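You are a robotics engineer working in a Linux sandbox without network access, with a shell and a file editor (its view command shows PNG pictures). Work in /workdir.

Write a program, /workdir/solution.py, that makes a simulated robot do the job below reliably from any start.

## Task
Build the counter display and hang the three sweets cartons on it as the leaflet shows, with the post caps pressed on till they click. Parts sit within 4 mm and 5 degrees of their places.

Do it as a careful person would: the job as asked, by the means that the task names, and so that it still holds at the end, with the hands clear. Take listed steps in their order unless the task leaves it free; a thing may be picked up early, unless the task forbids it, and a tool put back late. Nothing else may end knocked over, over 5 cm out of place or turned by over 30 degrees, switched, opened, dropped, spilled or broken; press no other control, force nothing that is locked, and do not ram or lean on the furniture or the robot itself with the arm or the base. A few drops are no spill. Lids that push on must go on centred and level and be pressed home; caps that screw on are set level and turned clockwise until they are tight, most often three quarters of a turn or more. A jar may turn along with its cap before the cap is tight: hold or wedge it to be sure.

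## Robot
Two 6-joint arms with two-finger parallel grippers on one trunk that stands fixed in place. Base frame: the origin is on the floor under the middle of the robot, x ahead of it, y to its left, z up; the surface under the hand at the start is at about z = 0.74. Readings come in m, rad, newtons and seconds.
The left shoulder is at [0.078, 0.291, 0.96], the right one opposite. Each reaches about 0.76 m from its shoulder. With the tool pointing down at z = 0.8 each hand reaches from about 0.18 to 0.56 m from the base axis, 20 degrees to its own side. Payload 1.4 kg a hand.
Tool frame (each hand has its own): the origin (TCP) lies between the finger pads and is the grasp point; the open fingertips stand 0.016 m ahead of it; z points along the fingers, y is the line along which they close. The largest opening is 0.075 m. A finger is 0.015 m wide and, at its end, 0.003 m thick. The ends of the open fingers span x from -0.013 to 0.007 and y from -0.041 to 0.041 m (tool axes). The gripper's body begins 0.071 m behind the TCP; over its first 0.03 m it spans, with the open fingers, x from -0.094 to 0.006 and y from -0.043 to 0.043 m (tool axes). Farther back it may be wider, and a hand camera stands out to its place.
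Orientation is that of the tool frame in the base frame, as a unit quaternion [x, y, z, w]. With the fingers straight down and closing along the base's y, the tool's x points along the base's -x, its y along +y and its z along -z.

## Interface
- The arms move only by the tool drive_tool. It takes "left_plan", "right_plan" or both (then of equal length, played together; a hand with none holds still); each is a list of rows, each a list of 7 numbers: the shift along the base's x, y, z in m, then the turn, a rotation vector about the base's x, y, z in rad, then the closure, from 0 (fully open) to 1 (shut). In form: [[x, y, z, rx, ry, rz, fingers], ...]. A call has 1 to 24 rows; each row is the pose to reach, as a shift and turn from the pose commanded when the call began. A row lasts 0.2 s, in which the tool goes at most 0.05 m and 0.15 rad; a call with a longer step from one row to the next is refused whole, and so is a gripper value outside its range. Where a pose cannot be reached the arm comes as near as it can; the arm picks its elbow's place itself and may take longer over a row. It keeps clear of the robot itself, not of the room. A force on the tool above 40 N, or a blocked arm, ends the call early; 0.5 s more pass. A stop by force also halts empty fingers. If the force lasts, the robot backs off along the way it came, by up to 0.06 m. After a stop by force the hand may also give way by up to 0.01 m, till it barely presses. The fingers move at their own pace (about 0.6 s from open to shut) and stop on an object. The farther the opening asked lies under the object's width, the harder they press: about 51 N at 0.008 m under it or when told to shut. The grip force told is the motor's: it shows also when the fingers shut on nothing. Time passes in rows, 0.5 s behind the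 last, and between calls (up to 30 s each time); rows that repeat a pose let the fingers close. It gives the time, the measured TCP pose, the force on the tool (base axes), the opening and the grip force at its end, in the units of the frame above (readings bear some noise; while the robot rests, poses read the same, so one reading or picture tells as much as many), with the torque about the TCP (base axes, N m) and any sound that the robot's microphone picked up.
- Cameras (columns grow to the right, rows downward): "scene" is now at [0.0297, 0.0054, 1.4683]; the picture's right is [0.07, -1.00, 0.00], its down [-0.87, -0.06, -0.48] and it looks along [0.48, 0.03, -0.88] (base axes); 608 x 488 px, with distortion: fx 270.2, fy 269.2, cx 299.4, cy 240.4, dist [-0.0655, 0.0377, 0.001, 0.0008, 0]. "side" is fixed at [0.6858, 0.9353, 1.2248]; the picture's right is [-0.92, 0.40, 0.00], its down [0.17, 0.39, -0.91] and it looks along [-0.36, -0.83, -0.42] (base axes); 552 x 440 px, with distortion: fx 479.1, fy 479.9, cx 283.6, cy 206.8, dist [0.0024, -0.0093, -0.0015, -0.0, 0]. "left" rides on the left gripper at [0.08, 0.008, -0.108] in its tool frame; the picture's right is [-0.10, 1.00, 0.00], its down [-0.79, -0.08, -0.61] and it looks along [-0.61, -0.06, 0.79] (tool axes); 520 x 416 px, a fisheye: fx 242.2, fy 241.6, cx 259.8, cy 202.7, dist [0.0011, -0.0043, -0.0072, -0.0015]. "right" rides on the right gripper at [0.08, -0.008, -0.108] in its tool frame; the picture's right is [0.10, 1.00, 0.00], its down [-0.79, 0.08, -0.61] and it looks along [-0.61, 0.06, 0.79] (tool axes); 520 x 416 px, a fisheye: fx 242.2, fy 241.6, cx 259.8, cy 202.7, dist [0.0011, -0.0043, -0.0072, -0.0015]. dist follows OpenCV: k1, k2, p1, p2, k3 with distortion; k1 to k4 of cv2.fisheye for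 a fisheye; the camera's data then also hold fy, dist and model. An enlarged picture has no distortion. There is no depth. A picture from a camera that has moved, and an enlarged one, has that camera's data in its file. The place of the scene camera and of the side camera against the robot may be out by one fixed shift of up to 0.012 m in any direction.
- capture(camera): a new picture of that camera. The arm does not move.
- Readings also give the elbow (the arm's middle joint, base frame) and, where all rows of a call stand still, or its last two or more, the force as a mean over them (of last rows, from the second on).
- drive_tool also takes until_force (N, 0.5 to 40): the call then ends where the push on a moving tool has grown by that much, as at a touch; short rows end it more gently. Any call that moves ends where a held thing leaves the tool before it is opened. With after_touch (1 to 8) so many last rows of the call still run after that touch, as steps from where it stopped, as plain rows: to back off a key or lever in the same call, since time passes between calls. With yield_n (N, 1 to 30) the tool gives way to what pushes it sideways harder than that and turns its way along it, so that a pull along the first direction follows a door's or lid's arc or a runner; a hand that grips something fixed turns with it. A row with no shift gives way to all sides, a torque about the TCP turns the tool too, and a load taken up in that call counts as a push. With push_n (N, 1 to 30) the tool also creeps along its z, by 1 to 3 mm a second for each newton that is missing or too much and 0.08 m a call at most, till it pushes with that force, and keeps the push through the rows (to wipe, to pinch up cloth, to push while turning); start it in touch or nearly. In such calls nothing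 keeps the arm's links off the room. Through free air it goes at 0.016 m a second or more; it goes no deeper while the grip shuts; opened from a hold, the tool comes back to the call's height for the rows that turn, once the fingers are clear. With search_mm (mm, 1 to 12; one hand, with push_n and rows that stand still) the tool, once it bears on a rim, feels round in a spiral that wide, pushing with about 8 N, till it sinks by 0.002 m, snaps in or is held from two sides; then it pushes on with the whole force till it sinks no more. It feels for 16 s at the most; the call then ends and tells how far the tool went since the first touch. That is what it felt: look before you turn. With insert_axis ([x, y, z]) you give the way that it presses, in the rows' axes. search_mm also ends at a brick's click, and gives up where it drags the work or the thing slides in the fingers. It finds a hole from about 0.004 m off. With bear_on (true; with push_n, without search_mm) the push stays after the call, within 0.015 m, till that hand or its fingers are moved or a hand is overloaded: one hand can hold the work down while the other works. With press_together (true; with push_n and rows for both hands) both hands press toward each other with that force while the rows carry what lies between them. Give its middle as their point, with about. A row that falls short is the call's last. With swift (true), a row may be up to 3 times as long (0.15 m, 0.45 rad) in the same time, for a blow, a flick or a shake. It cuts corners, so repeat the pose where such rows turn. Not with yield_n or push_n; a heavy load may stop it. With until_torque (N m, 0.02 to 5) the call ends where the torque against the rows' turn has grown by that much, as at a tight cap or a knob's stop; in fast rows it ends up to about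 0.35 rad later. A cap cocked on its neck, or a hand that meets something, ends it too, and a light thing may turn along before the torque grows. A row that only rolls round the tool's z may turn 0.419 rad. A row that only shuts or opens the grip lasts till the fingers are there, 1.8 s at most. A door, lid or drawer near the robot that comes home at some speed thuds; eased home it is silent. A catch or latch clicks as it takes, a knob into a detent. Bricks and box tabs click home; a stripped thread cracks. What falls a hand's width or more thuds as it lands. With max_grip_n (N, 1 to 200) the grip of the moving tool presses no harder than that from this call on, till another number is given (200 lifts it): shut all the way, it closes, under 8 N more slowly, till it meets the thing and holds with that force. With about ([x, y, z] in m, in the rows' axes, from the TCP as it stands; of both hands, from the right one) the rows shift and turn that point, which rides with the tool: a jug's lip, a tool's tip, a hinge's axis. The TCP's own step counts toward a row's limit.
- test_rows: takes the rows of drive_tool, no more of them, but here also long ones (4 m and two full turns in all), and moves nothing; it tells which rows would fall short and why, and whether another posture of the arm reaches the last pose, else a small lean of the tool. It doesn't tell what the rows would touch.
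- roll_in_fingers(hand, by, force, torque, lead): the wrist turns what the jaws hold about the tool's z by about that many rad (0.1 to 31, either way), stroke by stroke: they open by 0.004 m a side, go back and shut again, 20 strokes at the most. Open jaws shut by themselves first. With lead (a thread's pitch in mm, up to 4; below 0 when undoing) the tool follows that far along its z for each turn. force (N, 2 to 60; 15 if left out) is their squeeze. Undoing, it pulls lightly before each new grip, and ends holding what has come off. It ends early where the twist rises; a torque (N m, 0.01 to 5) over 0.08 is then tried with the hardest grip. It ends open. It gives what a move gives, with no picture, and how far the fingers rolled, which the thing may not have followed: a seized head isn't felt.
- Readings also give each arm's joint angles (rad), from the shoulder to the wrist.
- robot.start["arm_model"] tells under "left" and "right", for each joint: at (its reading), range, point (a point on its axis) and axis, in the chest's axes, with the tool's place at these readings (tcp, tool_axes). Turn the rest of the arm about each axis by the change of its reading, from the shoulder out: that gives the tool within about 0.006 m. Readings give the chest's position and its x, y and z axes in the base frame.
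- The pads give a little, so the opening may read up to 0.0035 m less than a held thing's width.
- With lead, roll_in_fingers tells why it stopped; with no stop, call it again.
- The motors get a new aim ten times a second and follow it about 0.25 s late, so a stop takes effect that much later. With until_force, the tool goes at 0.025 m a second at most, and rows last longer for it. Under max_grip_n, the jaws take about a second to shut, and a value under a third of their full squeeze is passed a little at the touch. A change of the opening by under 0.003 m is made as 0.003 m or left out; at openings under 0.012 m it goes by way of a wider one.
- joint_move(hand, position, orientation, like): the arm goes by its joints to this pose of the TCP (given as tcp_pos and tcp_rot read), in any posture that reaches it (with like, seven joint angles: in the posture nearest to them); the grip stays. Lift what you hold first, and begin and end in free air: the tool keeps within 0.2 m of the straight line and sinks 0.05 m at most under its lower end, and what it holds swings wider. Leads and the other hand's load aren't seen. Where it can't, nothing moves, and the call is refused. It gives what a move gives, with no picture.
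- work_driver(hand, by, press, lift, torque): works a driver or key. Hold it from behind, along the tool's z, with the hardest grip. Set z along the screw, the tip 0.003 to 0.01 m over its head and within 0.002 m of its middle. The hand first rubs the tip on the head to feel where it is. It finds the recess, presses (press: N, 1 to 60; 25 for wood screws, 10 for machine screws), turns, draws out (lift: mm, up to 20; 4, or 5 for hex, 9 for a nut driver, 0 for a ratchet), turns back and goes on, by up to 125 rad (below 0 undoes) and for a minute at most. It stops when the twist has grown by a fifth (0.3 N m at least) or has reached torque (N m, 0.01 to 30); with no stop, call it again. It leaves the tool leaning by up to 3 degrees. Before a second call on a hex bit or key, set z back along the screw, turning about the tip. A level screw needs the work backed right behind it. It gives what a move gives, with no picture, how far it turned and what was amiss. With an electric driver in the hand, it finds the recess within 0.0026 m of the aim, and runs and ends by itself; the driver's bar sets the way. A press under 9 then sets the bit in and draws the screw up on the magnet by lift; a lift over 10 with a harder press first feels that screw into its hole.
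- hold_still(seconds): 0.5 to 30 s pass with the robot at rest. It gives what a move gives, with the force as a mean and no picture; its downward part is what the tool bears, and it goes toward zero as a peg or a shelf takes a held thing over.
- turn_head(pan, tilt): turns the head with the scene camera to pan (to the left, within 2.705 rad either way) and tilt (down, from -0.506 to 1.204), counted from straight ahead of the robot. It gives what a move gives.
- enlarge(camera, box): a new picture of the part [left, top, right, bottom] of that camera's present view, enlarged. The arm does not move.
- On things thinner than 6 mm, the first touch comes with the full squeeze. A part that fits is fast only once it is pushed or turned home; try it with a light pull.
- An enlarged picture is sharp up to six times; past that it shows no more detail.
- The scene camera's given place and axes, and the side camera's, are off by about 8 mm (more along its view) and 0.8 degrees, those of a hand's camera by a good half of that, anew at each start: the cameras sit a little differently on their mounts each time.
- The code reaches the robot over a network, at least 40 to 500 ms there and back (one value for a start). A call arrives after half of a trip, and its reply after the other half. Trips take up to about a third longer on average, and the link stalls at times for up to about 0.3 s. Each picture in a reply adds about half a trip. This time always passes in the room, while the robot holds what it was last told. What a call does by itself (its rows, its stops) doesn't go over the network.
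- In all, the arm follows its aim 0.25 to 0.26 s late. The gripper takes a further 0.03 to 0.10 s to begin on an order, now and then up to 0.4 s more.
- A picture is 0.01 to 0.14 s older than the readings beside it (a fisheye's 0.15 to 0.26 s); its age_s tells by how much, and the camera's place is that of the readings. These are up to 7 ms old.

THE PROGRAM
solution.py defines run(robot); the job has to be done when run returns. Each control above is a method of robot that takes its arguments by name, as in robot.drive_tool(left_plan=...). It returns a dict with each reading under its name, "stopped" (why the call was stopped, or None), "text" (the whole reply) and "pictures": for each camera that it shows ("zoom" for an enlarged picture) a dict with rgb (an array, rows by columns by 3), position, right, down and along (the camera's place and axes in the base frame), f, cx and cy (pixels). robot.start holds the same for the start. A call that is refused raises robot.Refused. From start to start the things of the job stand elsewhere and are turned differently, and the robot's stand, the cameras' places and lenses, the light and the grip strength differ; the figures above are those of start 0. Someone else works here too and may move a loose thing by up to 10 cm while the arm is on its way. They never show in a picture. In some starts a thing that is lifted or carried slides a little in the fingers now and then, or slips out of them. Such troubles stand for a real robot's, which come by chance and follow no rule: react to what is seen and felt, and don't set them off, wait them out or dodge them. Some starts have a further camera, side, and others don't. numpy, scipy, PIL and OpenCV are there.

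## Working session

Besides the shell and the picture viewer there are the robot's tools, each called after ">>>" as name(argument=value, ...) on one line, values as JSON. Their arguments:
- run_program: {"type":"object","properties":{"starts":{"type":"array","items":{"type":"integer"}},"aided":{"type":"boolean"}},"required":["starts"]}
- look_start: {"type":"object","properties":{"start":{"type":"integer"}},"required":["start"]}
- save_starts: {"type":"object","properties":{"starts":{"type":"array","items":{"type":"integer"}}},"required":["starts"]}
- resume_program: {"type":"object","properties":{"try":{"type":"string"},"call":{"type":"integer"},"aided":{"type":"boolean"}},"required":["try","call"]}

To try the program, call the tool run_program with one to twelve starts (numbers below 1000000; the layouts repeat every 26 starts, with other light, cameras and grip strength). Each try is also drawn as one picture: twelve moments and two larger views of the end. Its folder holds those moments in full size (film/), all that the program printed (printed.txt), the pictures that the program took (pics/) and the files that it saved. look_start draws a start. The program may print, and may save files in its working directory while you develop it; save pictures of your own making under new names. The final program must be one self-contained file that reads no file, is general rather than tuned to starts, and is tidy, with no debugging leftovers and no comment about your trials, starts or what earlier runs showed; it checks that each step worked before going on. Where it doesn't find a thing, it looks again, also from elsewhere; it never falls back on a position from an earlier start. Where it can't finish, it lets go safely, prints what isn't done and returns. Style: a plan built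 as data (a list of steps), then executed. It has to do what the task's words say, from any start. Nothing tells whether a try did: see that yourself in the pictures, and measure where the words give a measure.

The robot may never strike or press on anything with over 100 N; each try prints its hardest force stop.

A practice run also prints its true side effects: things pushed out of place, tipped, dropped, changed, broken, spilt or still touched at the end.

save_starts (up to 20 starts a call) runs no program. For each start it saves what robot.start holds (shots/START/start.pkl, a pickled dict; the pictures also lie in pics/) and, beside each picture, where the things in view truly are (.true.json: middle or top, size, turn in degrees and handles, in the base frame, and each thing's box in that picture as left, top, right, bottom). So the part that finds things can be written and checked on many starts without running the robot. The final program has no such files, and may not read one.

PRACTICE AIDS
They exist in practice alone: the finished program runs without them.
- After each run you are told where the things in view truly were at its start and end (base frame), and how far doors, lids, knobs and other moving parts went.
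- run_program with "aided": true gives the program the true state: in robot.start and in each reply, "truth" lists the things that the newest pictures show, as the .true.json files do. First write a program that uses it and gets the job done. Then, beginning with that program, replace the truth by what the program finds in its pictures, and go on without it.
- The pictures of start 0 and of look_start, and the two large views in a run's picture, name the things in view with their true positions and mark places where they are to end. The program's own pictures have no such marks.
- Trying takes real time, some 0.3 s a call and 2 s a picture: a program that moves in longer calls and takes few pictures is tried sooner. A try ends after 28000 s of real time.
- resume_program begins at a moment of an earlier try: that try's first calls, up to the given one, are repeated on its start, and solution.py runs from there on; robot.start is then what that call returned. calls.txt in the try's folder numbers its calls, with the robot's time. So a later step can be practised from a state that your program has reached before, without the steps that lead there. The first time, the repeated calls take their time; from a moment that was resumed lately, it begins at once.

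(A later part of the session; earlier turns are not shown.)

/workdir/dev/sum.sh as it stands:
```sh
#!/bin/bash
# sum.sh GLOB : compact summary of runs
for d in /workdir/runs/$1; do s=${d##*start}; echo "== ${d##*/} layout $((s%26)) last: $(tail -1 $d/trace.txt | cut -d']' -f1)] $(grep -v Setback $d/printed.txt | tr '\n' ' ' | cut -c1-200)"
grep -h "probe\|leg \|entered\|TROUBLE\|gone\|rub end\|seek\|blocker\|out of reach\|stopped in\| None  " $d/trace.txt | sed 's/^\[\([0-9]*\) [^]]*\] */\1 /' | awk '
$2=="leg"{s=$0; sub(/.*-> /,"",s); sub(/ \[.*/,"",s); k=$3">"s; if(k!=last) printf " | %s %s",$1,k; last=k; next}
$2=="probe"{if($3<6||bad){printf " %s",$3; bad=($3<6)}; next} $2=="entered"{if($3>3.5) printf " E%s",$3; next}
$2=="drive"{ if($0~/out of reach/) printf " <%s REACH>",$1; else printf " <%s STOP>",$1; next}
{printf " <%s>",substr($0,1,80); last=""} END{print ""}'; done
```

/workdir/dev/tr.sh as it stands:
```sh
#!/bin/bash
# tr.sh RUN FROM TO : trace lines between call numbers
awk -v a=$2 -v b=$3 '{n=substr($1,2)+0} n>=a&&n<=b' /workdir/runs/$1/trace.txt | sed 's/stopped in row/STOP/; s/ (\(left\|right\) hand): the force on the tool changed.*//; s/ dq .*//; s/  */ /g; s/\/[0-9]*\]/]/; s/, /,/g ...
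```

```bash
cd /workdir && dev/tr.sh 017_start106 28 100 250 | grep -v "miss r 20\|miss l 20" | head -75
```

```text
[28 40] look013 r m0.60/223 cam[-1.0 0.8 1.2 0.1 -0.2 -0.3]
[29 45] miss r 22 [0.8,0.8,0.1] [-0.6,-0.0,0.5]
[29 45] found red carton [-105.0,64.0,48.0] ERR[-0.0,-0.0,0.5] yaw0 tilt 0/0 0.67*0.56(t0) 0.67*0.56(t0) 0.61*0.56(t0)
[29 45] found yellow carton [226.0,-309.0,8.0] ERR[-0.4,0.1,0.2] yaw0 tilt 90/90 0.93*0.58(t90) 0.93*0.58(t90) 0.83*0.58(t90)
[29 45] found pink carton [-158.0,-195.0,48.0] ERR[-0.2,0.1,0.3] yaw-0 tilt 0/0 0.87*0.56(t0) 0.87*0.56(t0) 0.79*0.57(t0)
[29 45] found cap [-108.0,-98.0,8.0] ERR[0.4,0.0,-0.4] yaw0 tilt 0/0 0.95*0.64(t0) 0.95*0.64(t0) 0.86*0.68(t4)
[29 45] found cap [-149.0,-258.0,8.0] ERR[0.0,-0.1,-0.1] yaw0 tilt 0/0 0.95*0.62(t0) 0.95*0.62(t0) 0.86*0.63(t4)
[29 45] STATE 0 call 29
[30 45] behind yellow carton 9.0 4.0 4.1
[30 45] leg post 1.8 right at [-5.0,0.0,206.0] z [1.0,0.0,0.0] w24 -> socket 0 [25.0,120.0,10.0]
[31 56] miss r 22 [0.3,-0.6,-0.7] [0.2,0.5,0.3]
[34 56] look019 r m0.71/280 cam[1.1 0.2 -0.8 -0.4 0.9 1.2] | post q0.72 d[-2.2 0.4 -0.5 -0.3 -1.0 -1.3] ERR[-2.2,0.4,-0.5] yaw-1 tilt 1/0
[35 59] drive right 7 {'until_force': 12} F [-0.8,-0.1,0.8] w 0.037 0.1 
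[35 59] miss r 7 [-2.0,-0.3,2.9] [0.1,-0.5,-0.5]
[36 60] miss r 2 [-0.1,0.5,-1.5] [0.1,-0.0,-0.0]
[37 61] miss r 2 [0.6,0.8,-0.8] [0.1,-0.0,-0.0]
[38 62] drive right 1 {'max_grip_n': 50.0} F [-0.7,0.2,0.9] w 0.0237 54.2 
[39 64] miss r 6 [-0.3,0.1,-11.9] [-1.0,2.1,-0.1]
[41 64] look020 r m0.78/262 cam[0.7 -1.7 0.1 -0.4 0.3 0.0] | post q0.74 d[-0.1 0.1 2.1 0.1 0.2 -2.2] ERR[-0.7,-0.8,-1.4] yaw-3 tilt 2/2
[41 64] leg post 1.8 right at [-5.0,0.0,206.0] z [1.0,0.0,0.0] w24 -> socket 0 [25.0,120.0,10.0]
[42 68] miss r 14 [-0.3,-0.8,5.2] [-0.5,-0.8,0.3]
[43 68] look021 r m0.78/54 cam[-0.0 -0.0 -0.0 -0.0 -0.0 -0.0] | post q0.74 d[-0.4 -0.1 -0.1 -0.1 0.4 -0.1] ERR[-0.1,-1.5,-2.5] yaw-3 tilt 1/1 | foot qnan d[0.0 0.0 0.0 0.0 0.0 0.0] ERR[0.0,0.0,0.0] yaw0 tilt 0/0
[44 69] miss r 2 [0.5,-0.6,-0.4] [-0.0,-0.2,-0.2]
[45 70] miss r 2 [-0.3,1.3,0.7] [0.2,0.1,-0.1]
[46 71] miss r 2 [0.7,0.2,-1.6] [0.0,0.2,-0.2]
[47 73] miss r 5 [1.2,-0.1,9.6] [1.4,-1.3,0.0]
[47 73] probe 1.7
[48 78] probe 2.1
[49 82] probe 1.6
[50 84] miss r 4 [0.6,-0.5,-2.5] [-0.2,-0.1,0.2]
[51 84] look022 r m0.78/53 cam[-0.0 -0.0 -0.0 -0.0 0.0 -0.0] | post q0.74 d[-0.0 0.1 0.0 0.0 0.0 0.0] ERR[-1.8,1.1,-1.0] yaw-3 tilt 0/1 | foot qnan d[0.0 0.0 0.0 0.0 0.0 0.0] ERR[0.0,0.0,0.0] yaw0 tilt 0/0
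[52 85] miss r 2 [1.0,0.4,2.2] [0.1,-0.2,0.2]
[53 86] miss r 2 [-0.6,0.0,0.0] [0.1,0.2,-0.3]
[54 87] miss r 2 [1.6,-1.8,-0.7] [0.0,0.1,-0.1]
[55 88] miss r 5 [0.7,-1.0,9.3] [1.1,-0.9,-0.1]
[55 88] probe 2.2
[56 93] probe 3.1
[57 98] probe 11.5
[58 99] drive right 3 {'until_force': 10} F [-0.6,0.8,-0.1] w 0.0237 53.8 
[58 99] miss r 3 [-0.1,-0.4,3.9] [0.2,-0.6,-0.3]
[58 99] rub end 4.1
[59 104] entered 1.1
[61 107] miss r 7 [0.9,1.3,3.0] [1.1,-0.6,0.4]
[64 107] look023 r m0.72/203 cam[-1.0 -0.2 2.8 -0.3 -0.1 -0.2] | post q0.71 d[0.3 0.1 -0.4 -0.0 0.2 -0.4] ERR[0.3,0.1,-0.4] yaw-0 tilt 0/0
[64 107] sits post [ 0.3 0.1 -0.4 -0. 0.2 -0.4]
[64 107] STATE 1 call 64
[65 107] behind yellow carton 9.0 3.8 3.8
[65 107] leg post 0.9 right at [-5.0,0.0,127.0] z [0.97,0.0,-0.26] w24 -> socket 1 [25.0,-120.0,10.0]
[66 114] miss r 21 [-0.1,-1.6,2.9] [-0.3,-0.4,-0.6]
[69 114] look024 r m0.71/326 cam[1.0 0.2 0.7 0.4 0.2 0.2] | post q0.75 d[-0.0 -0.2 0.2 0.0 -0.0 -1.4] ERR[-0.0,-0.2,0.2] yaw-1 tilt 0/0
[70 117] drive right 7 {'until_force': 12} F [-0.3,-0.1,0.8] w 0.0368 0.1 
[70 117] miss r 7 [-1.4,1.2,1.7] [0.4,-0.2,-0.0]
[71 118] miss r 2 [0.5,0.2,-1.8] [0.1,0.3,-0.1]
[72 119] miss r 2 [0.4,-0.6,0.3] [0.1,0.3,-0.1]
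[73 120] drive right 1 {'max_grip_n': 50.0} F [-0.2,1.0,-0.5] w 0.0237 54.2 
[74 122] miss r 6 [-4.4,-0.9,-7.5] [-0.5,2.1,0.0]
[77 122] look025 r m0.70/245 cam[0.2 -0.2 0.3 0.2 -0.2 0.2] | post q0.66 d[-1.4 0.9 0.2 -0.0 -0.5 -0.1] ERR[-0.0,-0.6,0.8] yaw-1 tilt 2/2
[77 122] leg post 0.9 right at [-5.0,0.0,127.0] z [0.97,0.0,-0.26] w24 -> socket 1 [25.0,-120.0,10.0]
[78 125] miss r 10 [3.3,-1.3,3.9] [-0.6,-0.7,0.4]
[80 125] look026 r m0.81/150 cam[-0.2 0.7 0.8 0.0 -0.2 0.1] | post q0.79 d[-0.1 -0.4 -0.1 0.0 0.4 -2.0] ERR[-0.7,-1.0,-0.0] yaw-3 tilt 1/1 | foot qnan d[0.0 0.0 0.0 0.0 0.0 0.0] ERR[0.0,0.0,0.0] yaw0 tilt 0/0
[81 127] miss r 2 [1.0,0.3,-1.2] [-0.1,0.2,-0.3]
[82 128] miss r 2 [-0.7,-0.8,-2.6] [-0.1,-0.0,-0.1]
[83 129] miss r 2 [-0.5,0.3,0.6] [0.0,-0.1,0.2]
[85 129] look027 r m0.79/163 cam[0.0 0.0 0.5 0.0 -0.1 0.0] | post q0.79 d[0.1 0.0 0.0 0.0 0.1 -0.1] ERR[-0.8,-1.4,0.3] yaw-3 tilt 0/0 | foot qnan d[0.0 0.0 0.0 0.0 0.0 0.0] ERR[0.0,0.0,0.0] yaw0 tilt 0/0
[86 131] miss r 5 [1.2,-0.3,8.5] [0.2,-1.2,-0.5]
[86 131] probe 3.2
[87 135] probe 3.5
[88 140] probe 3.8
[89 141] miss r 4 [-2.5,-1.2,-2.4] [-0.4,-0.3,0.0]
[91 141] look028 r m0.79/163 cam[-0.4 -0.1 0.7 0.0 -0.2 -0.0] | post q0.78 d[-0.3 0.1 0.1 0.0 3.2 0.1] ERR[-0.7,-0.8,0.6] yaw-2 tilt 3/3 | foot qnan d[0.0 0.0 0.0 0.0 0.0 0.0] ERR[0.0,0.0,0.0] yaw0 tilt 0/0
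[92 143] miss r 2 [0.4,1.0,2.7] [0.6,0.2,0.2]
[93 144] miss r 2 [0.9,0.0,0.1] [0.0,0.3,-0.0]
[94 144] look029 r m0.77/98 cam[-0.1 0.4 0.5 0.0 -0.1 0.1] | post q0.73 d[0.2 -0.0 0.1 0.0 -0.4 0.0] ERR[0.1,-1.4,0.6] yaw-2 tilt 0/0 | foot qnan d[0.0 0.0 0.0 0.0 0.0 0.0] ERR[0.0,0.0,0.0] yaw0 tilt 0/0
[95 145] miss r 2 [-0.3,1.0,-1.0] [0.1,-0.0,0.2]
[96 146] miss r 2 [0.4,-0.5,-0.4] [0.1,-0.1,0.0]
```

```bash
cd /workdir && cat dev/m.py dev/draw.py; python3 dev/m.py 017_start106 1 25 26
```

```text
import sys,cv2,numpy as np
# m.py run scale looks...
run=sys.argv[1];k=float(sys.argv[2])
ims=[cv2.resize(cv2.imread(f'/workdir/runs/{run}/looks/{int(n):03d}.jpg'),None,fx=k,fy=k,interpolation=cv2.INTER_AREA) for n in sys.argv[3:]]
w=max(i.shape[1] for i in ims)
cv2.imwrite('/tmp/a.png',np.vstack([np.pad(i,((0,0),(0,w-i.shape[1]),(0,0))) for i in ims]))
import sys;sys.path[:0]=['/workdir/src']
from d_vision import *
np.set_printoptions(precision=4,suppress=True,linewidth=170)
def overlay(pic,camera,shapes,poses,k=1.0,mark=(),gam=0.7,text=''):
    im=(255*(pic.rgb[:,:,::-1]/255.)**gam).astype(np.uint8)
    im=cv2.resize(im,None,fx=k,fy=k,interpolation=cv2.INTER_CUBIC if k>=1 else cv2.INTER_AREA)
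    poses=np.array(poses)
    if len(shapes):
        o,m,h=edge_pieces(pic,camera,shapes,poses,chunk=10,most=20)
        if len(o):
            uv=pic.project(apply(inv(camera)@poses[o],np.stack([m-h*.7,m+h*.7],1)))
            for i,(a,b) in zip(o,((uv+.5)*k-.5)*16):
                cv2.line(im,tuple(a.round().astype(int).tolist()),tuple(b.round().astype(int).tolist()),(0,255,255) if i in mark else (0,255,0),1,cv2.LINE_AA,4)
    cv2.putText(im,text,(3,13),0,.45,(0,0,0),3);cv2.putText(im,text,(3,13),0,.45,(255,255,255),1)
    return im
def tile(ims,cols,out='/tmp/a.png'):
    h=max(i.shape[0] for i in ims);w=max(i.shape[1] for i in ims);rows=(len(ims)+cols-1)//cols
    M=np.zeros((rows*h,cols*w,3),np.uint8)
    for k,i in enumerate(ims): M[k//cols*h:k//cols*h+i.shape[0],k%cols*w:k%cols*w+i.shape[1]]=i
    cv2.imwrite(out,M)
```

View /tmp/a.png

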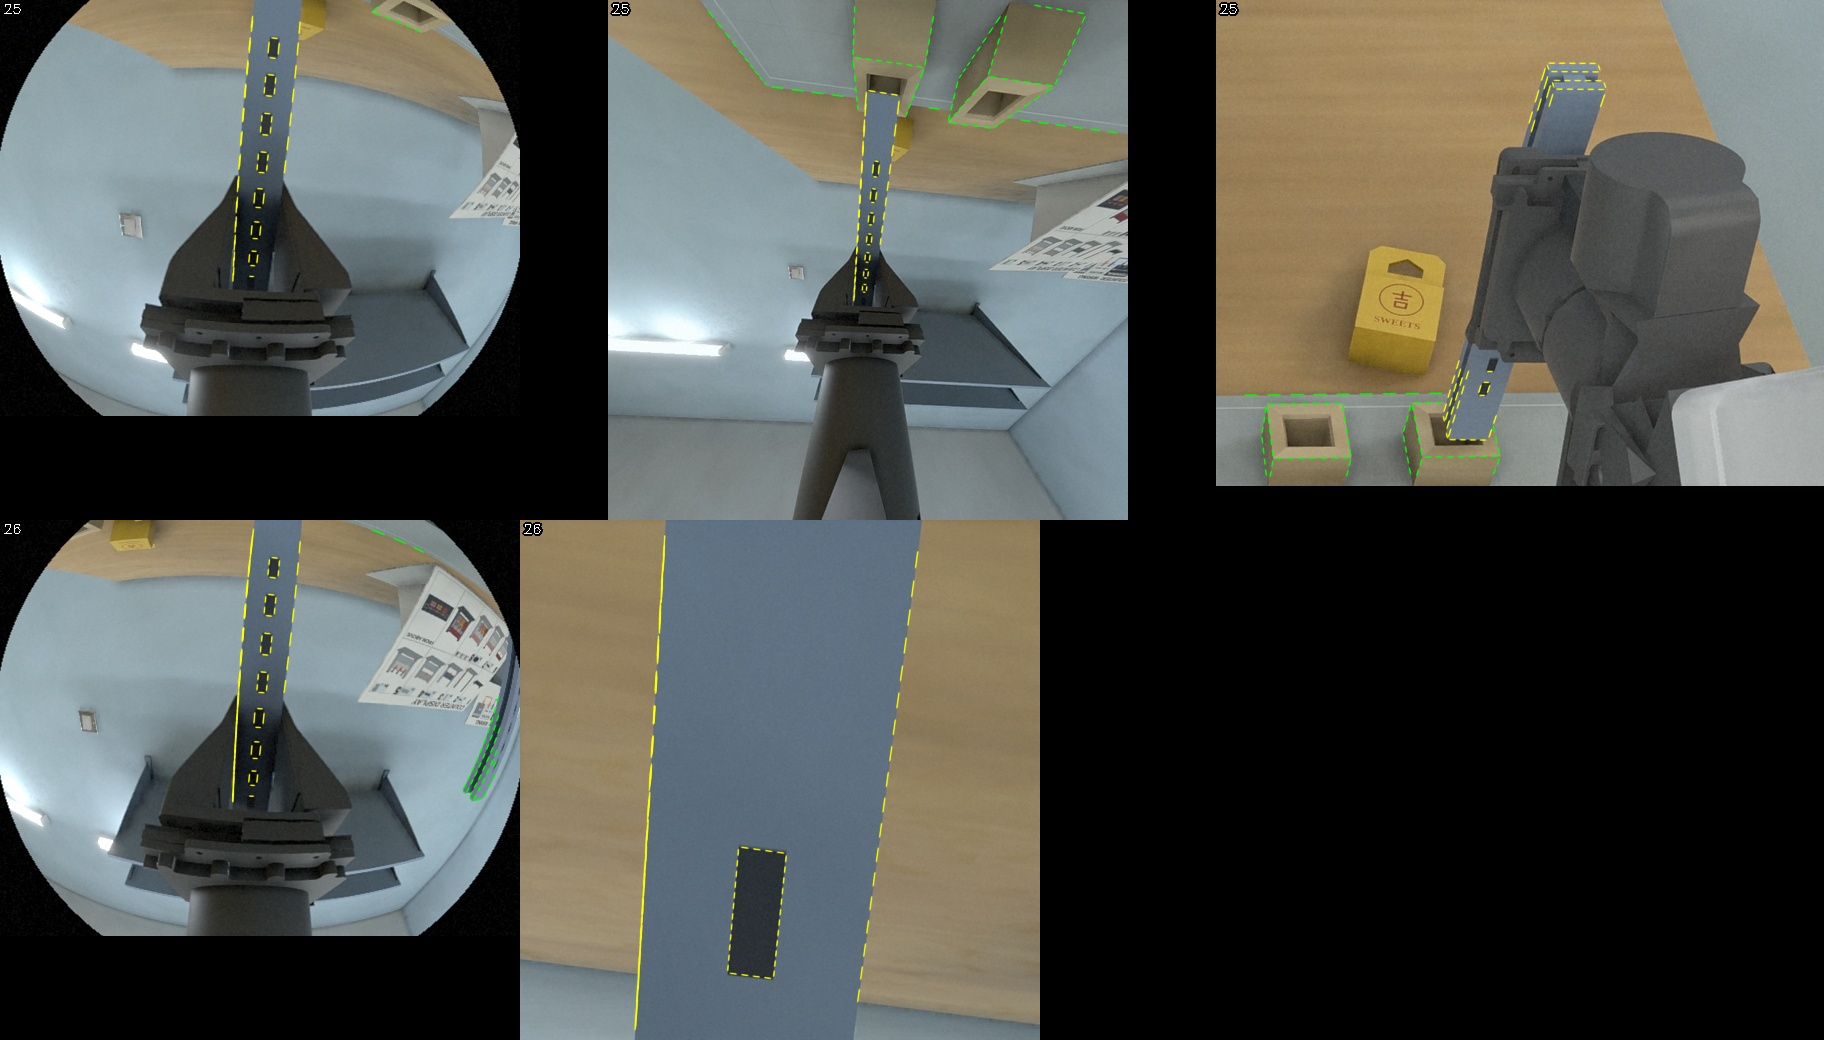

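```bash
cd /workdir && dev/tr.sh 017_start106 586 665 250 | grep -v "miss r 20\|miss l 20\|miss . 2 " | head -70
```

```text
[587 892] miss r 7 [0.1,0.8,1.9] [-0.1,0.1,0.1]
[590 892] look107 r m0.65/152 cam[-0.4 0.1 0.5 0.1 -0.0 0.1]
[590 892] found pink carton [-164.0,-204.0,48.0] ERR[0.3,-0.2,0.4] yaw-0 tilt 0/0 0.88*0.56(t0) 0.88*0.56(t0) 0.79*0.56(t0)
[591 892] leg cap 13.9 right at [0.0,-4.0,20.0] z [0.0,0.5,-0.87] w25 -> air [-222.0,115.0,212.0]
[592 899] miss r 15 [1.5,-0.8,2.2] [0.1,-0.0,-0.0]
[595 899] look109 r m0.57/131 cam[-0.3 0.1 -0.3 0.1 -0.1 0.0]
[595 899] found cap [-149.0,-258.0,8.0] ERR[-0.1,0.2,-0.0] yaw-0 tilt 0/0 0.79*0.78(t0) 0.71*0.76(t1) 0.68*0.33(t85)
[596 904] drive right 6 {'until_force': 12} F [-0.7,-1.0,0.7] w 0.0384 0.0 
[596 904] miss r 6 [-4.4,-0.5,-1.2] [-0.3,0.6,0.3]
[599 907] drive right 1 {'max_grip_n': 30.0} F [-0.9,0.0,-0.2] w 0.0239 25.2 
[600 909] miss r 4 [0.2,-0.6,-1.2] [0.0,0.0,-0.2]
[602 909] look111 r m0.63/153 cam[0.3 0.5 -0.2 0.0 0.2 0.0] | cap q0.75 d[-0.7 -2.6 0.9 -0.6 -0.1 -0.3] ERR[-1.5,-1.1,0.9] yaw-0 tilt 1/0
[602 909] leg cap 11.5 right at [1.0,-2.0,19.0] z [-0.0,0.51,-0.86] w25 -> air [-146.0,45.0,231.0]
[603 914] miss r 15 [3.1,0.9,2.5] [-0.1,-0.1,-0.0]
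[606 914] look112 r m0.60/542 cam[-0.8 0.1 0.6 -0.1 0.1 0.0] | cap q0.74 d[-0.1 0.6 -0.4 0.3 -0.1 0.3] ERR[0.1,-0.5,0.1] yaw0 tilt 48/48
[607 919] miss l 15 [-2.3,0.5,0.9] [0.3,-0.0,0.1]
[610 919] look113 l m0.54/450 cam[0.9 -0.5 -0.6 -0.0 -0.3 0.0] | cap q0.68 d[-0.5 -0.9 0.7 -0.1 -0.1 -0.3] ERR[-0.8,-0.6,1.0] yaw0 tilt 48/48
[611 923] drive left 7 {'until_force': 12} F [-0.8,0.2,-0.1] w 0.0421 0.1 
[611 923] miss l 7 [1.7,1.5,-0.3] [-0.2,-0.1,-0.1]
[613 925] drive left 1 {'max_grip_n': 30.0} F [-0.5,0.2,-0.3] w 0.0281 25.8 
[615 928] miss r 5 [3.2,3.2,1.0] [0.2,-0.1,-0.1]
[616 933] miss r 24 [-1.4,-2.8,-2.0] [-0.0,0.2,-0.1]
[619 933] look114 l m0.55/490 cam[0.4 -0.3 0.1 0.1 -0.1 -0.1] | cap q0.60 d[-0.1 -0.2 0.1 0.3 0.7 0.3] ERR[-0.3,-0.5,0.6] yaw0 tilt 48/48
[619 933] leg cap 5.8 left at [-10.0,0.0,5.0] z [0.98,-0.0,0.19] w29 -> table [-79.0,420.0,12.0]
[620 937] miss l 13 [-0.1,-2.2,-1.9] [0.0,0.2,0.2]
[621 940] drive left 4 {'until_force': 10} F [-0.2,-0.2,1.7] w 0.0281 25.6 
[621 940] miss l 4 [-0.9,-1.0,0.7] [0.2,0.2,0.3]
[621 940] entered 0.7
[623 943] miss l 7 [0.3,-1.6,-0.5] [-0.0,0.1,0.1]
[626 943] look115 l m0.76/316 cam[0.5 -0.6 0.4 0.0 -0.1 0.1]
[626 943] found cap [-78.0,412.0,13.0] ERR[0.6,-0.7,0.7] yaw0 tilt 90/90 0.81*0.73(t90) 0.81*0.73(t90) 0.73*0.74(t90)
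[626 943] leg cap 1.6 left at [-10.0,0.0,8.0] z [1.0,0.0,0.0] w29 -> top 1 [25.0,-120.0,252.0]
[628 951] miss l 25 [-1.3,0.8,-0.7] [-0.2,0.1,0.5]
[631 951] look117 l m0.66/287 cam[-0.9 -1.4 -0.3 -0.1 -0.0 -0.2]
[631 951] found cap [-78.0,412.0,13.0] ERR[0.7,-0.6,0.7] yaw0 tilt 91/90 0.82*0.65(t91) 0.82*0.65(t91) 0.73*0.65(t91)
[632 955] drive left 6 {'until_force': 12} F [0.9,0.2,-0.1] w 0.0421 0.1 
[632 955] miss l 6 [1.2,0.2,1.6] [-0.0,-0.1,-0.2]
[636 960] drive left 1 {'max_grip_n': 30.0} F [-0.9,0.1,0.4] w 0.0283 27.0 
[637 961] miss l 4 [1.2,-0.5,1.2] [0.3,-0.4,0.1]
[639 961] look119 l m0.60/244 cam[-0.1 -1.0 -0.1 -0.0 -0.1 -0.1] | cap q0.55 d[2.0 0.0 -0.7 -0.2 1.1 -0.1] ERR[0.1,-0.1,-0.9] yaw1 tilt 92/90
[639 961] leg cap 1.1 left at [-12.0,-0.0,9.0] z [1.0,0.0,0.02] w29 -> top 1 [25.0,-120.0,252.0]
[641 968] miss l 28 [-0.4,-0.1,0.9] [0.2,0.1,-0.4]
[643 968] look120 l m0.54/229 cam[0.2 0.8 -1.0 0.0 -0.2 0.2] | cap q0.50 d[-0.1 -0.0 -0.0 0.1 -1.2 0.1] ERR[-0.1,0.2,-0.7] yaw0 tilt 1/2 | post q0.54 d[0.6 0.5 -0.7 -0.5 0.3 0.9] ERR[0.0,0.1,-0.9] yaw1 tilt 1/180
[645 971] miss l 4 [-0.3,0.5,2.4] [-0.0,-0.4,-0.0]
[645 971] probe 6.4
[646 972] miss l 3 [4.5,-4.5,26.8] [-4.8,-4.6,0.2]
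[646 972] cap 7 [-0.3 0.8 -1.6 8.3 3. 2.5] [-0.2,-1.3,8.5]
[647 974] miss l 3 [10.0,-9.4,46.8] [-8.7,-8.4,-0.0]
[647 974] cap 13 [-0.4 2.1 -5.2 19. 6.5 -0.6] [0.9,-1.0,14.0]
[648 975] miss l 3 [13.5,-16.2,59.9] [-11.2,-10.5,-0.0]
[648 975] cap 17 [-1.4 0.4 -7.3 27.5 18.5 -0.5] [-0.4,1.2,17.0]
[649 976] miss l 3 [17.8,-21.0,71.3] [-13.8,-12.7,0.0]
[649 976] cap 21 [ -2.2 1.2 -10.5 35.1 27.1 -0.5] [-0.1,-0.7,19.6]
[650 978] miss l 3 [23.1,-26.3,80.0] [-16.4,-14.6,0.0]
[650 978] cap 25 [ -2.5 2.2 -15.9 42.3 41.9 -2.2] [1.9,-1.2,22.8]
[651 979] miss l 3 [2.0,1.4,3.5] [-0.7,-0.6,0.4]
[652 980] miss l 3 [2.1,-0.5,-1.6] [-0.0,-0.0,0.3]
[654 980] look121 l m0.62/205 cam[-1.5 0.7 -0.7 -0.0 -0.1 -0.0] | cap q0.52 d[2.9 0.3 2.7 0.1 -2.8 0.2] ERR[3.7,-0.7,1.8] yaw1 tilt 3/1 | post q0.71 d[-0.4 -0.1 -0.0 0.3 -0.1 0.8] ERR[-0.4,-0.0,-0.9] yaw1 tilt 0/180
[656 983] miss l 4 [-0.3,-0.2,10.4] [-1.3,-1.4,0.3]
[656 983] probe -2.4
[657 987] probe -4.5
[658 992] probe -3.8
[659 993] miss l 3 [0.3,0.3,-0.2] [0.0,-0.1,0.4]
[661 993] look122 l m0.62/224 cam[-1.0 0.7 -0.8 -0.0 -0.1 -0.0] | cap q0.53 d[-3.5 -0.2 -3.1 -0.2 3.5 -0.1] ERR[-0.4,-0.6,-0.3] yaw0 tilt 3/1 | post q0.72 d[-0.5 0.3 0.0 0.1 -0.2 0.8] ERR[-0.9,0.3,-0.9] yaw2 tilt 0/180
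[664 997] miss l 4 [-0.5,-0.4,5.5] [-0.9,-1.2,-0.1]
[664 997] probe 2.8
[665 1002] probe 7.1
```

```bash
cd /workdir && for r in runs/015* runs/017*; do echo "== $r"; grep -h "leg cap.*top\|\] cap [0-9]\|snap\|click\|probe" $r/trace.txt | sed 's/^\[\([0-9]*\) [^]]*\] */\1 /; s/  */ /g; s/, /,/g' | awk '$2=="leg"{leg=$5" "$7" z"$9" "$10" "$13; on=1; next} $2=="probe"{p=$3; next} $2=="cap"{ if($3==7){printf "\n%s %s p%s:",$1,leg,p}; s=$0; sub(/^[0-9]* cap /,"",s); l=s; if($3>=17) printf " %s",s; next} on{printf " SNAP"} END{print ""}' | cut -c1-330; done
```

```text
== runs/015_start39

362 left [0.0,-6.0,19.0] z[0.0,0.5,-0.87] w25 0 p7.2: SNAP 17 [-1.3 2.1 -5.1 15.4 8. 4.8] [1.1,-0.1,16.9]
426 right [4.0,0.0,19.0] z[-0.5,0.0,-0.87] w29 1 p6.3: SNAP 17 [-1.9 -1.3 -3.4 -3.7 12.6 -2. ] [-0.9,-0.4,18.8]
== runs/015_start47

367 left [0.0,6.0,19.0] z[0.0,-0.5,-0.87] w25 0 p6.7: SNAP 17 [-2. 0.2 -5.6 3.9 7.2 1.1] [-0.6,0.5,15.6]
444 right [-2.0,0.0,21.0] z[0.34,0.0,-0.94] w29 1 p6.8: SNAP
== runs/015_start54

329 left [-6.0,0.0,19.0] z[0.64,0.0,-0.77] w29 0 p6.7: SNAP 17 [-3.1 -0.3 -5.4 7.1 27.3 -1.9] [-0.4,0.2,14.7]
== runs/015_start66

== runs/017_start106

560 left [-7.0,-0.0,18.0] z[0.64,0.0,-0.77] w29 0 p6.5: SNAP 17 [-3.9 -0.2 -5. 5.5 14.6 5.1] [-1.1,1.1,17.4]
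646 left [-12.0,-0.0,9.0] z[1.0,0.0,0.02] w29 1 p6.4: 17 [-1.4 0.4 -7.3 27.5 18.5 -0.5] [-0.4,1.2,17.0] 21 [ -2.2 1.2 -10.5 35.1 27.1 -0.5] [-0.1,-0.7,19.6] 25 [ -2.5 2.2 -15.9 42.3 41.9 -2.2] [1.9,-1.2,22.8]
666 left [-12.0,-0.0,9.0] z[1.0,0.0,0.02] w29 1 p7.1: 17 [-2.8 -0.6 -8.2 16.6 13.7 -8.3] [-0.1,0.2,16.7] 21 [ -3.4 -1.2 -11.2 22.9 20.9 -7.3] [0.7,0.8,20.6] 25 [ -4.9 -1. -16.3 32.4 32.6 -11.2] [2.4,-0.6,22.4]
701 left [-12.0,-0.0,9.0] z[1.0,0.0,0.02] w29 1 p3.6: 17 [ -0.4 -0.3 -8.6 17.7 13.5 -15.3] [0.0,-0.1,16.4] 21 [ -0.1 0.8 -11.6 24.4 19.5 -15.3] [0.1,0.2,20.8] 25 [ -2.1 0.3 -17.7 36.7 34.5 -19.3] [-0.1,-0.3,21.3]
726 left [-11.0,0.0,9.0] z[1.0,-0.0,-0.01] w29 1 p3.8: 17 [ 1. -0.7 -5.3 24.8 8.5 -11.3] [0.9,-0.3,15.7] 21 [ 0.1 -0.3 -9. 42.7 22.3 -16.4] [1.3,0.2,19.2] 25 [ -1.3 -0.9 -15.4 42.9 37. -26.7] [3.2,-0.8,21.5] 29 [ -1.7 -0.8 -19. 46.9 47.1 -26.7] [2.7,-1.7,25.5]
803 right [8.0,1.0,8.0] z[-0.98,-0.01,0.17] w29 1 p7.8: 17 [ -1.9 -0.8 -8.9 -18.8 22.9 2.7] [-0.5,0.3,15.2] 21 [ -1.8 -0.6 -12.8 -23.8 34.1 3.2] [-0.7,0.4,20.3] 25 [ -1.7 -0.3 -17.1 -34.2 53.5 3.8] [0.4,0.0,21.8]
== runs/017_start107

369 left [-4.0,0.0,20.0] z[0.5,0.0,-0.87] w29 0 p7.4: SNAP 17 [-4.8 0.7 -4.9 2.9 24. 3.4] [-0.6,0.0,12.7]
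== runs/017_start118

398 left [1.0,8.0,10.0] z[-0.01,-0.96,-0.28] w25 0 p5.2: 17 [-0.9 1.1 -3. 4.7 -2.5 -0.4] [2.0,0.7,15.2] 21 [-0.7 0.4 -4.4 8.4 -0.2 -3.6] [0.4,-0.3,19.6] 25 [-1. 0.3 -5.5 11.6 2.8 -2.5] [0.1,0.6,23.5] 29 [-1.2 0.4 -6.9 12.7 9. -4.2] [-1.0,1.0,25.8] 33 [-1.5 1.5 -8.7 19.5 11.4 -1.9] [-0.3,0.5,27.7]
411 left [1.0,8.0,10.0] z[-0.01,-0.96,-0.28] w25 0 p6.4: 17 [-0.7 -0.4 -3.8 8.7 8. -3.4] [-0.7,1.0,15.8] 21 [-0.9 0.3 -4.3 10.1 7.9 -0. ] [1.0,0.1,19.4] 25 [-1. 0.3 -5.4 11.4 11.1 -1.7] [0.2,0.4,24.0] 29 [-0.5 0.4 -6.9 15.8 15.5 -3.2] [-1.0,0.3,26.5] 33 [ -0.8 0.5 -10.4 21.7 23. -5.9] [-0.6,0.5,28.6]
426 left [1.0,8.0,10.0] z[-0.01,-0.96,-0.28] w25 0 p5.5: SNAP 17 [-1.9 0. -4.2 26.5 7.5 -7.9] [-0.2,0.2,15.1]
471 right [6.0,0.0,19.0] z[-0.64,0.0,-0.77] w29 1 p6.7: SNAP 17 [-2.5 -2.7 -3.8 -7.5 14.9 1.7] [-0.7,-0.1,15.7]
== runs/017_start121

361 left [-4.0,0.0,20.0] z[0.5,0.0,-0.87] w29 0 p5.8: SNAP 17 [-2.2 0.6 -3.4 5.9 19.7 2.7] [-1.0,-0.2,17.9]
406 right [4.0,0.0,20.0] z[-0.5,0.0,-0.87] w29 1 p7.5: SNAP 17 [-2.4 0.4 -4.2 -9.4 16.7 6.7] [0.5,-0.9,16.1]
== runs/017_start123

== runs/017_start125

296 left [4.0,0.0,20.0] z[-0.5,0.0,-0.87] w29 0 p7.3: 17 [-1.9 0.2 -3.6 2.7 16.8 -1.9] [-0.4,-0.5,16.7] SNAP 21 [-3. 0.8 -6.2 4.9 21.8 -0.1] [0.3,-0.2,19.4]
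343 right [2.0,14.0,21.0] z[-0.13,-0.38,-0.92] w27 1 p6.2: 17 [-2.3 -2.1 -3.6 -8.7 23.2 -9.2] [-1.1,0.5,14.3] 21 [-3.3 -2.1 -4.2 -8.6 28.1 -9.2] [-0.5,0.0,17.4] 25 [ -4.3 -2.4 -5.7 -10.6 27.1 -9.4] [0.7,-0.5,20.9] 29 [ -5.1 -5.3 -10.7 -32.1 41.5 -11.1] [-0.8,0.0,20.7] 33 [ -6.6 -6.4 -13.6 -42.8 55.6 -10.7] [0.0,-0.9,24.0]
361 right [2.0,14.0,21.0] z[-0.13,-0.38,-0.92] w27 1 p6.2: 17 [ 0.1 -1.5 -2.2 -0.2 -7.9 1.2] [-0.4,-2.5,17.5] 21 [-0.4 -0.9 -3.4 -2.1 -2.8 3.2] [-0.3,-1.1,20.6] 25 [-0.4 -2. -5. -9.8 3.4 3.1] [-1.0,-2.4,23.4] 29 [ -0.8 -3.2 -7.1 -18.6 8.4 1.2] [-0.6,-1.7,26.5] 33 [ -0.9 -4.1 -10.4 -25.4 13.8 3. ] [0.7,-0.8,27.8]
```

```bash
cd /workdir && dev/sum.sh '017_start123' | cut -c1-1200; dev/tr.sh 017_start123 300 344 220 | grep -v "miss . 2 " | tail -32
```

```text
== 017_start123 layout 19 last: [344 449/728] Not done: the left hook into its notch. Not done: the middle hook into its notch. Not done: the right hook into its notch. Not done: the sign into the grooves. Not done: the left cap onto its post. No
 <11 found cap None  0.37*0.16(t60) 0.37*0.15(t64) 0.37*0.14(t65)> | 28 red>table | 48 cap>table | 69 post>socket 0 | 98 post>socket 1 | 124 plain>air | 156 plain>grooves plain | 169 notched>grooves notched | 198 hook>notch 2 1.4 1.2 0.7 <225 REACH> 5.0 4.0 4.5 12.8 | 242 hook>notch 0 <261 rub end 7.7> E5.1 <275 REACH> <288 rub end 7.7> E4.7 <309 REACH> | 317 hook>notch 0 <323 TROUBLE the right hand did not get hold of the hook> | 326 hook>notch 0 <338 TROUBLE no free way for the right arm> | 339 hook>notch 0 <339 TROUBLE no free way for the right arm> | 340 hook>notch 0 <340 TROUBLE no free way for the right arm> | 341 hook>notch 0 <341 TROUBLE no free way for the right arm> | 342 hook>notch 0 <342 TROUBLE no free way for the right arm> | 343 hook>notch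 0 <343 TROUBLE no free way for the right arm> | 344 hook>notch 0 <344 TROUBLE no free way for the right arm>
[316 415] sits hook [-3.2 -1.5 -1.7 -0.2 0.6 1.6]
[317 415] leg hook 1.2 right at [-28.0,0.0,-27.0] z [0.94,0.0,-0.34] w4 -> notch 0 [25.0,70.0,192.0]
[318 418] miss r 7 [1.3,1.3,-0.8] [0.1,0.3,-0.1]
[321 418] look066 r m0.43/479 cam[0.8 -0.6 -1.2 0.1 0.4 -0.3] | hook q0.38 d[-1.6 -0.1 1.0 -0.5 0.9 -0.1] ERR[2.5,0.2,0.6] yaw1 tilt 2/1
[322 422] drive right 7 {'until_force': 12} F [0.0,0.2,1.5] w 0.0165 0.1 
[322 422] miss r 7 [-0.8,-1.6,5.3] [0.2,-0.5,0.1]
[323 423] miss r 5 [-0.7,-1.6,-0.7] [-0.4,-0.1,0.3]
[323 423] TROUBLE the right hand did not get hold of the hook
[325 432] miss r 36 [-1.5,-1.2,1.2] [-0.1,0.1,-0.5]
[325 432] sits hook [-4.9 -1.6 -0.6 -0.7 1.6 1.6]
[326 432] leg hook 2.4 right at [-42.0,0.0,-26.0] z [0.71,0.0,-0.71] w4 -> notch 0 [25.0,70.0,192.0]
[328 441] miss r 38 [-0.5,2.1,1.9] [-0.2,0.3,-0.4]
[331 441] look067 r m0.46/792 cam[-0.8 2.1 0.5 -0.0 0.0 -0.3] | hook q0.47 d[-0.8 -0.3 -0.6 0.3 -2.5 -0.6] ERR[1.7,-0.0,0.0] yaw-0 tilt 1/1
[332 445] drive right 8 {'until_force': 12} F [-0.3,-3.5,-0.5] w 0.0165 0.1 
[332 445] miss r 8 [2.5,-1.4,1.0] [-0.1,-0.6,0.3]
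[334 447] drive right 1 {'max_grip_n': 50.0} F [-0.6,-1.6,0.3] w 0.0026 51.3 
[335 449] miss r 7 [-0.8,0.1,-4.7] [-0.3,0.5,0.1]
[338 449] look068 r m0.47/793 cam[-1.2 0.9 1.2 -0.1 0.1 -0.3] | hook q0.52 d[0.3 -0.2 -0.4 0.6 -0.4 -0.0] ERR[2.5,0.4,-1.1] yaw-0 tilt 0/1
[338 449] leg hook 2.4 right at [-42.0,0.0,-26.0] z [0.71,0.0,-0.71] w4 -> notch 0 [25.0,70.0,192.0]
[338 449] TROUBLE no free way for the right arm
[339 449] leg hook 2.1 right at [-42.0,0.0,-26.0] z [0.7,-0.01,-0.71] w4 -> notch 0 [25.0,70.0,192.0]
[339 449] TROUBLE no free way for the right arm
[340 449] leg hook 3.3 right at [-42.0,0.0,-26.0] z [0.7,-0.01,-0.71] w4 -> notch 0 [25.0,70.0,192.0]
[340 449] TROUBLE no free way for the right arm
[341 449] leg hook 4.5 right at [-42.0,0.0,-26.0] z [0.7,-0.01,-0.71] w4 -> notch 0 [25.0,70.0,192.0]
[341 449] TROUBLE no free way for the right arm
[342 449] leg hook 5.7 right at [-42.0,0.0,-26.0] z [0.7,-0.01,-0.71] w4 -> notch 0 [25.0,70.0,192.0]
[342 449] TROUBLE no free way for the right arm
[343 449] leg hook 6.9 right at [-42.0,0.0,-26.0] z [0.7,-0.01,-0.71] w4 -> notch 0 [25.0,70.0,192.0]
[343 449] TROUBLE no free way for the right arm
[344 449] leg hook 8.1 right at [-42.0,0.0,-26.0] z [0.7,-0.01,-0.71] w4 -> notch 0 [25.0,70.0,192.0]
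[344 449] TROUBLE no free way for the right arm
```

```bash
cd /workdir && dev/sum.sh '017_start107' | cut -c1-1500; dev/tr.sh 017_start107 370 470 200 | grep -v "miss . 2 " | head -64
```

```text
== 017_start107 layout 3 last: [551 704/989] Not done: the right cap onto its post. Not done: the red carton onto the left hook. Not done: the yellow carton onto the middle hook. Not done: the pink carton onto the right hook. 
 | 30 post>socket 0 5.3 4.9 10.0 | 57 post>socket 1 | 81 plain>air <94 STOP> <94 TROUBLE the plain pegboard slipped out of the left hand> | 106 plain>grooves plain | 175 notched>grooves notched | 205 hook>notch 0 | 229 hook>notch 1 | 252 hook>rail 0 | 279 hook>notch 2 | 302 sign>air | 333 sign>grooves sign | 346 cap>top 0 | 378 cap>top 1 <393 seek in hand 0.82 [ 3.  3.  1. -9. 24. 16.]> | 396 cap>top 1 <397 STOP> <397 TROUBLE the cap slipped out of the right hand> | 409 cap>table | 413 cap>413 leg cap None <413 TROUBLE no way to bring the cap there> <415 gone cap> | 423 cap>top 1 <441 TROUBLE the right hand did not get hold of the cap> <444 gone cap> | 452 cap>table <460 found cap None  0.32*0.16(t4) 0.00*0.15(t90) 0.00*0.15(t87)> <460 TROUBLE the cap is not where it was> <471 gone cap> | 479 cap>table | 482 cap>top 1 | 486 cap>table | 490 cap>top 1 | 494 cap>air | 498 cap>table <501 found cap None  0.00*0.22(t133)> <501 TROUBLE the cap is not where it was> | 511 cap>table <515 found cap None  0.00*0.33(t132)> <515 TROUBLE the cap is not where it was> | 525 cap>table <529 found cap None  0.00*0.33(t123)> <529 TROUBLE the cap is not where it was> | 539 cap>table <550 TROUBLE the right hand did not get hold of the cap>
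[370 493] miss l 3 [19.7,-2.7,14.6] [-1.0,-6.2,0.4]
[370 493] cap 13 [-1.3 0.8 -2.9 1.3 6.2 3.6] [1.8,-0.6,12.8]
[371 495] drive left 3 {} F [-0.6,0.0,12.7] w 0.0279 26.3 heard: snap
[371 495] miss l 3 [23.0,-3.9,17.4] [-1.2,-7.2,0.4]
[371 495] cap 17 [-4.8 0.7 -4.9 2.9 24. 3.4] [-0.6,0.0,12.7]
[372 496] miss l 3 [-1.8,1.8,0.2] [0.0,0.2,0.3]
[374 499] miss l 7 [1.6,1.1,-1.2] [-0.0,-0.4,0.1]
[377 499] look074 l m0.59/505 cam[0.3 -0.4 -0.5 -0.1 -0.0 0.0] | cap q0.75 d[0.3 -0.0 -0.3 -0.1 0.6 -0.1] ERR[-0.7,-0.1,0.3] yaw-0 tilt 0/0
[377 499] sits cap [ 0.3 -0. -0.3 -0.1 0.6 -0.1]
[377 499] STATE 9 call 377
[378 499] leg cap 6.5 right at [-1.0,1.0,21.0] z [-0.6,-0.15,-0.78] w34 -> top 1 [25.0,-120.0,252.0]
[379 504] miss l 16 [-1.4,-0.1,0.7] [0.1,0.4,0.1]
[380 509] miss r 23 [-2.5,2.9,-1.0] [-0.1,0.2,0.4]
[383 509] look075 r m0.58/468 cam[1.2 0.1 0.7 -0.1 -0.2 0.1]
[383 509] found cap [149.0,-207.0,8.0] ERR[-0.0,-0.2,-0.3] yaw0 tilt 0/0 0.44*0.75(t0) 0.40*0.74(t2) 0.57*0.40(t10)
[384 514] drive right 7 {'until_force': 12} F [-2.3,-1.2,0.2] w 0.0477 0.0 
[384 514] miss r 7 [0.5,-1.4,-0.1] [0.2,-0.2,0.0]
[386 517] drive right 1 {'max_grip_n': 20.0} F [-4.5,-0.8,1.5] w 0.0285 16.2 
[387 518] miss r 4 [0.2,-0.1,-3.7] [-0.1,0.1,0.1]
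[390 518] look077 r m0.52/508 cam[-1.0 -0.9 -0.2 -0.2 -0.3 -0.2] | cap q0.26 d[-0.1 0.0 4.2 2.9 0.3 1.3] ERR[-10.8,-6.8,-3.6] yaw-17 tilt 1/16
[393 518] look078 r m0.54/508 cam[-1.0 -0.8 -0.2 -0.2 -0.3 -0.1] | cap q0.36 d[-4.3 -1.8 3.2 4.4 4.1 1.1] ERR[-6.5,-4.9,-0.7] yaw-17 tilt 6/16
[393 518] seek in hand 0.82 [ 3. 3. 1. -9. 24. 16.]
[396 518] look079 r m0.61/513 cam[-0.8 -0.6 -0.1 -0.1 -0.3 -0.1] | cap q0.79 d[-0.6 -0.7 0.4 0.1 0.0 0.2] ERR[-0.7,-0.6,-0.6] yaw1 tilt 22/16
[396 518] leg cap 2.2 right at [14.0,1.0,13.0] z [-0.86,0.06,-0.51] w30 -> top 1 [25.0,-120.0,252.0]
[397 526] drive right 15 {} F [-0.1,-0.3,0.0] w 0.0 22.0 STOP 5 (right hand): the held thing left the tool; the commanded pose is now the measured one
[397 526] miss r 15 [121.5,-88.9,-122.2] [-5.0,17.6,20.6]
[397 526] TROUBLE the cap slipped out of the right hand
[398 529] drive right 5 {'until_force': 8} F [-1.2,-0.2,0.4] w 0.0 22.6 
[398 529] miss r 5 [0.0,2.1,0.7] [0.0,-0.1,0.3]
[400 535] miss r 22 [1.2,-1.9,-1.2] [-0.2,0.0,-0.1]
[408 535] found cap [180.0,-198.0,6.0] ERR[-0.9,2.5,7.3] yaw81 tilt 123/180 0.61*0.44(t123) 0.44*0.40(t121) 0.42*0.26(t119)
[409 535] leg cap 9.1 right at [7.0,17.0,8.0] z [-0.5,-0.87,0.0] w15 -> table [-91.0,-295.0,14.0]
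[410 547] miss r 24 [-1.0,0.2,0.6] [-0.2,0.1,-0.4]
[413 547] look081 r m0.58/370 cam[-0.1 0.7 0.6 -0.1 0.1 0.0]
[413 547] found cap [180.0,-202.0,-1.0] ERR[-1.0,-2.4,0.4] yaw-1 tilt 179/180 0.50*0.51(t179) 0.53*0.45(t17) 0.48*0.39(t170)
[413 547] leg cap None
[413 547] TROUBLE no way to bring the cap there
[414 556] miss r 24 [-1.0,0.5,-0.1] [-0.2,-0.1,0.2]
[415 556] gone cap
[423 556] found cap [179.0,-201.0,5.0] ERR[-1.6,-0.7,6.5] yaw-12 tilt 50/180 0.75*0.44(t50) 0.63*0.51(t132) 0.63*0.45(t123)
[423 556] leg cap 6.6 right at [2.0,1.0,11.0] z [-0.99,-0.15,0.05] w32 -> top 1 [25.0,-120.0,252.0]
[425 567] miss r 25 [1.7,-1.6,-0.6] [0.1,0.0,-0.1]
[428 567] look084 r m0.56/294 cam[-1.2 1.1 -0.8 0.1 -0.2 0.1]
[428 567] found cap [183.0,-202.0,1.0] ERR[1.7,-2.0,2.4] yaw-8 tilt 18/180 0.35*0.53(t18) 0.27*0.58(t146) 0.29*0.40(t52)
[428 567] leg cap 7.0 right at [-0.0,2.0,18.0] z [-0.85,-0.18,-0.49] w32 -> top 1 [25.0,-120.0,252.0]
[429 570] miss r 4 [-0.2,0.2,0.2] [-0.2,-0.1,-0.5]
[432 570] look086 r m0.58/301 cam[1.0 0.0 -0.5 -0.0 0.0 0.1]
[432 570] found cap [184.0,-202.0,6.0] ERR[3.3,-1.5,7.0] yaw86 tilt 32/180 0.46*0.46(t32) 0.45*0.40(t139) 0.34*0.48(t153)
[432 570] leg cap 5.1 right at [-0.0,2.0,13.0] z [0.01,-0.97,-0.24] w25 -> top 1 [25.0,-120.0,252.0]
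[433 572] miss r 3 [-1.1,1.0,-2.1] [0.2,0.6,0.5]
[436 572] look088 r m0.57/291 cam[-0.4 -0.5 0.5 0.0 -0.2 0.0]
[436 572] found cap [185.0,-201.0,6.0] ERR[3.7,-0.5,7.3] yaw84 tilt 30/180 0.59*0.52(t30) 0.42*0.58(t154) 0.36*0.53(t19)
[437 576] drive right 7 {'until_force': 12} F [-4.9,-2.2,0.5] w 0.0381 0.0 
[437 576] miss r 7 [-0.3,1.5,2.2] [-0.0,-0.3,-0.1]
[439 578] drive right 1 {'max_grip_n': 20.0} F [-3.2,-0.9,0.5] w 0.0285 17.3 
[441 581] miss r 5 [2.0,-1.5,0.5] [0.0,-0.5,0.2]
[441 581] TROUBLE the right hand did not get hold of the cap
[443 587] miss r 25 [-0.2,2.3,-1.6] [0.2,0.4,-0.1]
[444 587] gone cap
[452 587] found cap [177.0,-195.0,7.0] ERR[-2.3,0.6,8.5] yaw-5 tilt 125/180 0.76*0.51(t125) 0.64*0.58(t133) 0.78*0.47(t49)
[452 587] leg cap 9.4 right at [-16.0,6.0,7.0] z [1.0,-0.08,0.0] w15 -> table [-158.0,-305.0,12.0]
[453 596] miss r 22 [-0.8,0.5,4.0] [0.0,-0.2,-0.1]
[456 596] look091 r m0.60/356 cam[0.4 0.3 -1.2 0.1 0.1 0.0]
[456 596] found cap [178.0,-194.0,8.0] ERR[-0.7,1.7,9.4] yaw88 tilt 133/180 0.58*0.44(t133) 0.62*0.35(t125) 0.63*0.24(t117)
```

```bash
cd /workdir && python3 dev/m.py 017_start107 0.62 79 82 85 92; dev/tr.sh 017_start107 86 96 200 | cut -c1-200;  dev/tr.sh 015_start66 86 94 200 | cut -c1-200
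```

```text
[86 127] look027 l m0.53/486 cam[-1.4 2.4 -0.3 0.4 -0.2 -0.2] | plain q0.57 d[-0.1 -0.4 0.2 0.1 -0.1 0.0] ERR[-0.1,-0.4,0.2] yaw0 tilt 0/0
[87 131] drive left 6 {'until_force': 12} F [0.0,-0.1,1.0] w 0.0189 0.1 
[87 131] miss l 6 [-0.3,-0.5,2.1] [-0.2,0.0,-0.2]
[88 132] miss l 2 [0.1,-0.3,-0.1] [-0.2,0.2,-0.2]
[89 133] drive left 1 {'max_grip_n': 50.0} F [1.0,0.9,2.0] w 0.0054 54.9 
[90 134] miss l 5 [-0.5,0.3,-4.3] [0.2,0.1,-0.1]
[93 134] look028 l m0.55/708 cam[-0.4 0.5 1.2 0.1 0.1 -0.2] | plain q0.59 d[0.1 0.3 0.9 -0.0 -0.4 0.1] ERR[0.7,-0.4,-0.3] yaw0 tilt 0/0
[93 134] leg plain pegboard 7.1 left at [0.0,61.0,64.0] z [0.0,-0.0,-1.0] w6 -> air [-71.0,-93.0,337.0]
[94 137] drive left 21 {} F [2.0,-1.0,0.8] w 0.0 41.8 STOP 8 (left hand): the held thing left the tool; the commanded pose is now the measured one
[94 137] miss l 21 [89.8,261.7,-154.2] [-6.5,45.7,42.7]
[94 137] TROUBLE the plain pegboard slipped out of the left hand
[95 140] drive left 6 {'until_force': 8} F [-0.6,0.8,-0.7] w 0.0 41.9 
[95 140] miss l 6 [0.4,-0.4,-0.2] [0.1,-0.1,-0.3]
[86 127] miss l 10 [-1.0,-0.4,0.5] [0.1,-0.1,0.1]
[89 127] look028 l m0.52/531 cam[-0.1 0.6 -0.3 0.2 -0.2 -0.2] | plain q0.60 d[-0.0 -0.4 -0.1 0.1 -0.0 0.1] ERR[-0.0,-0.4,-0.1] yaw0 tilt 0/0
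[90 131] drive left 6 {'until_force': 12} F [0.5,0.2,0.3] w 0.0189 0.0 
[90 131] miss l 6 [0.1,-1.5,0.8] [0.1,-0.1,-0.2]
[91 132] miss l 2 [0.1,0.7,-0.1] [0.1,-0.1,-0.1]
[92 134] drive left 1 {'max_grip_n': 50.0} F [0.7,0.1,2.1] w 0.0053 57.2 
[93 135] drive left 5 {} F [-0.1,0.4,-1.7] w 0.0 13.5 STOP 5 (left hand): the held thing left the tool; the commanded pose is now the measured one
[93 135] miss l 5 [-0.5,2.1,-1.3] [-0.1,0.1,0.2]
[93 135] TROUBLE the plain pegboard slipped out of the left hand
[94 138] drive left 6 {'until_force': 8} F [0.1,1.2,-0.1] w 0.0 13.9 
[94 138] miss l 6 [1.1,-0.0,-1.1] [0.1,-0.1,-0.1]
```

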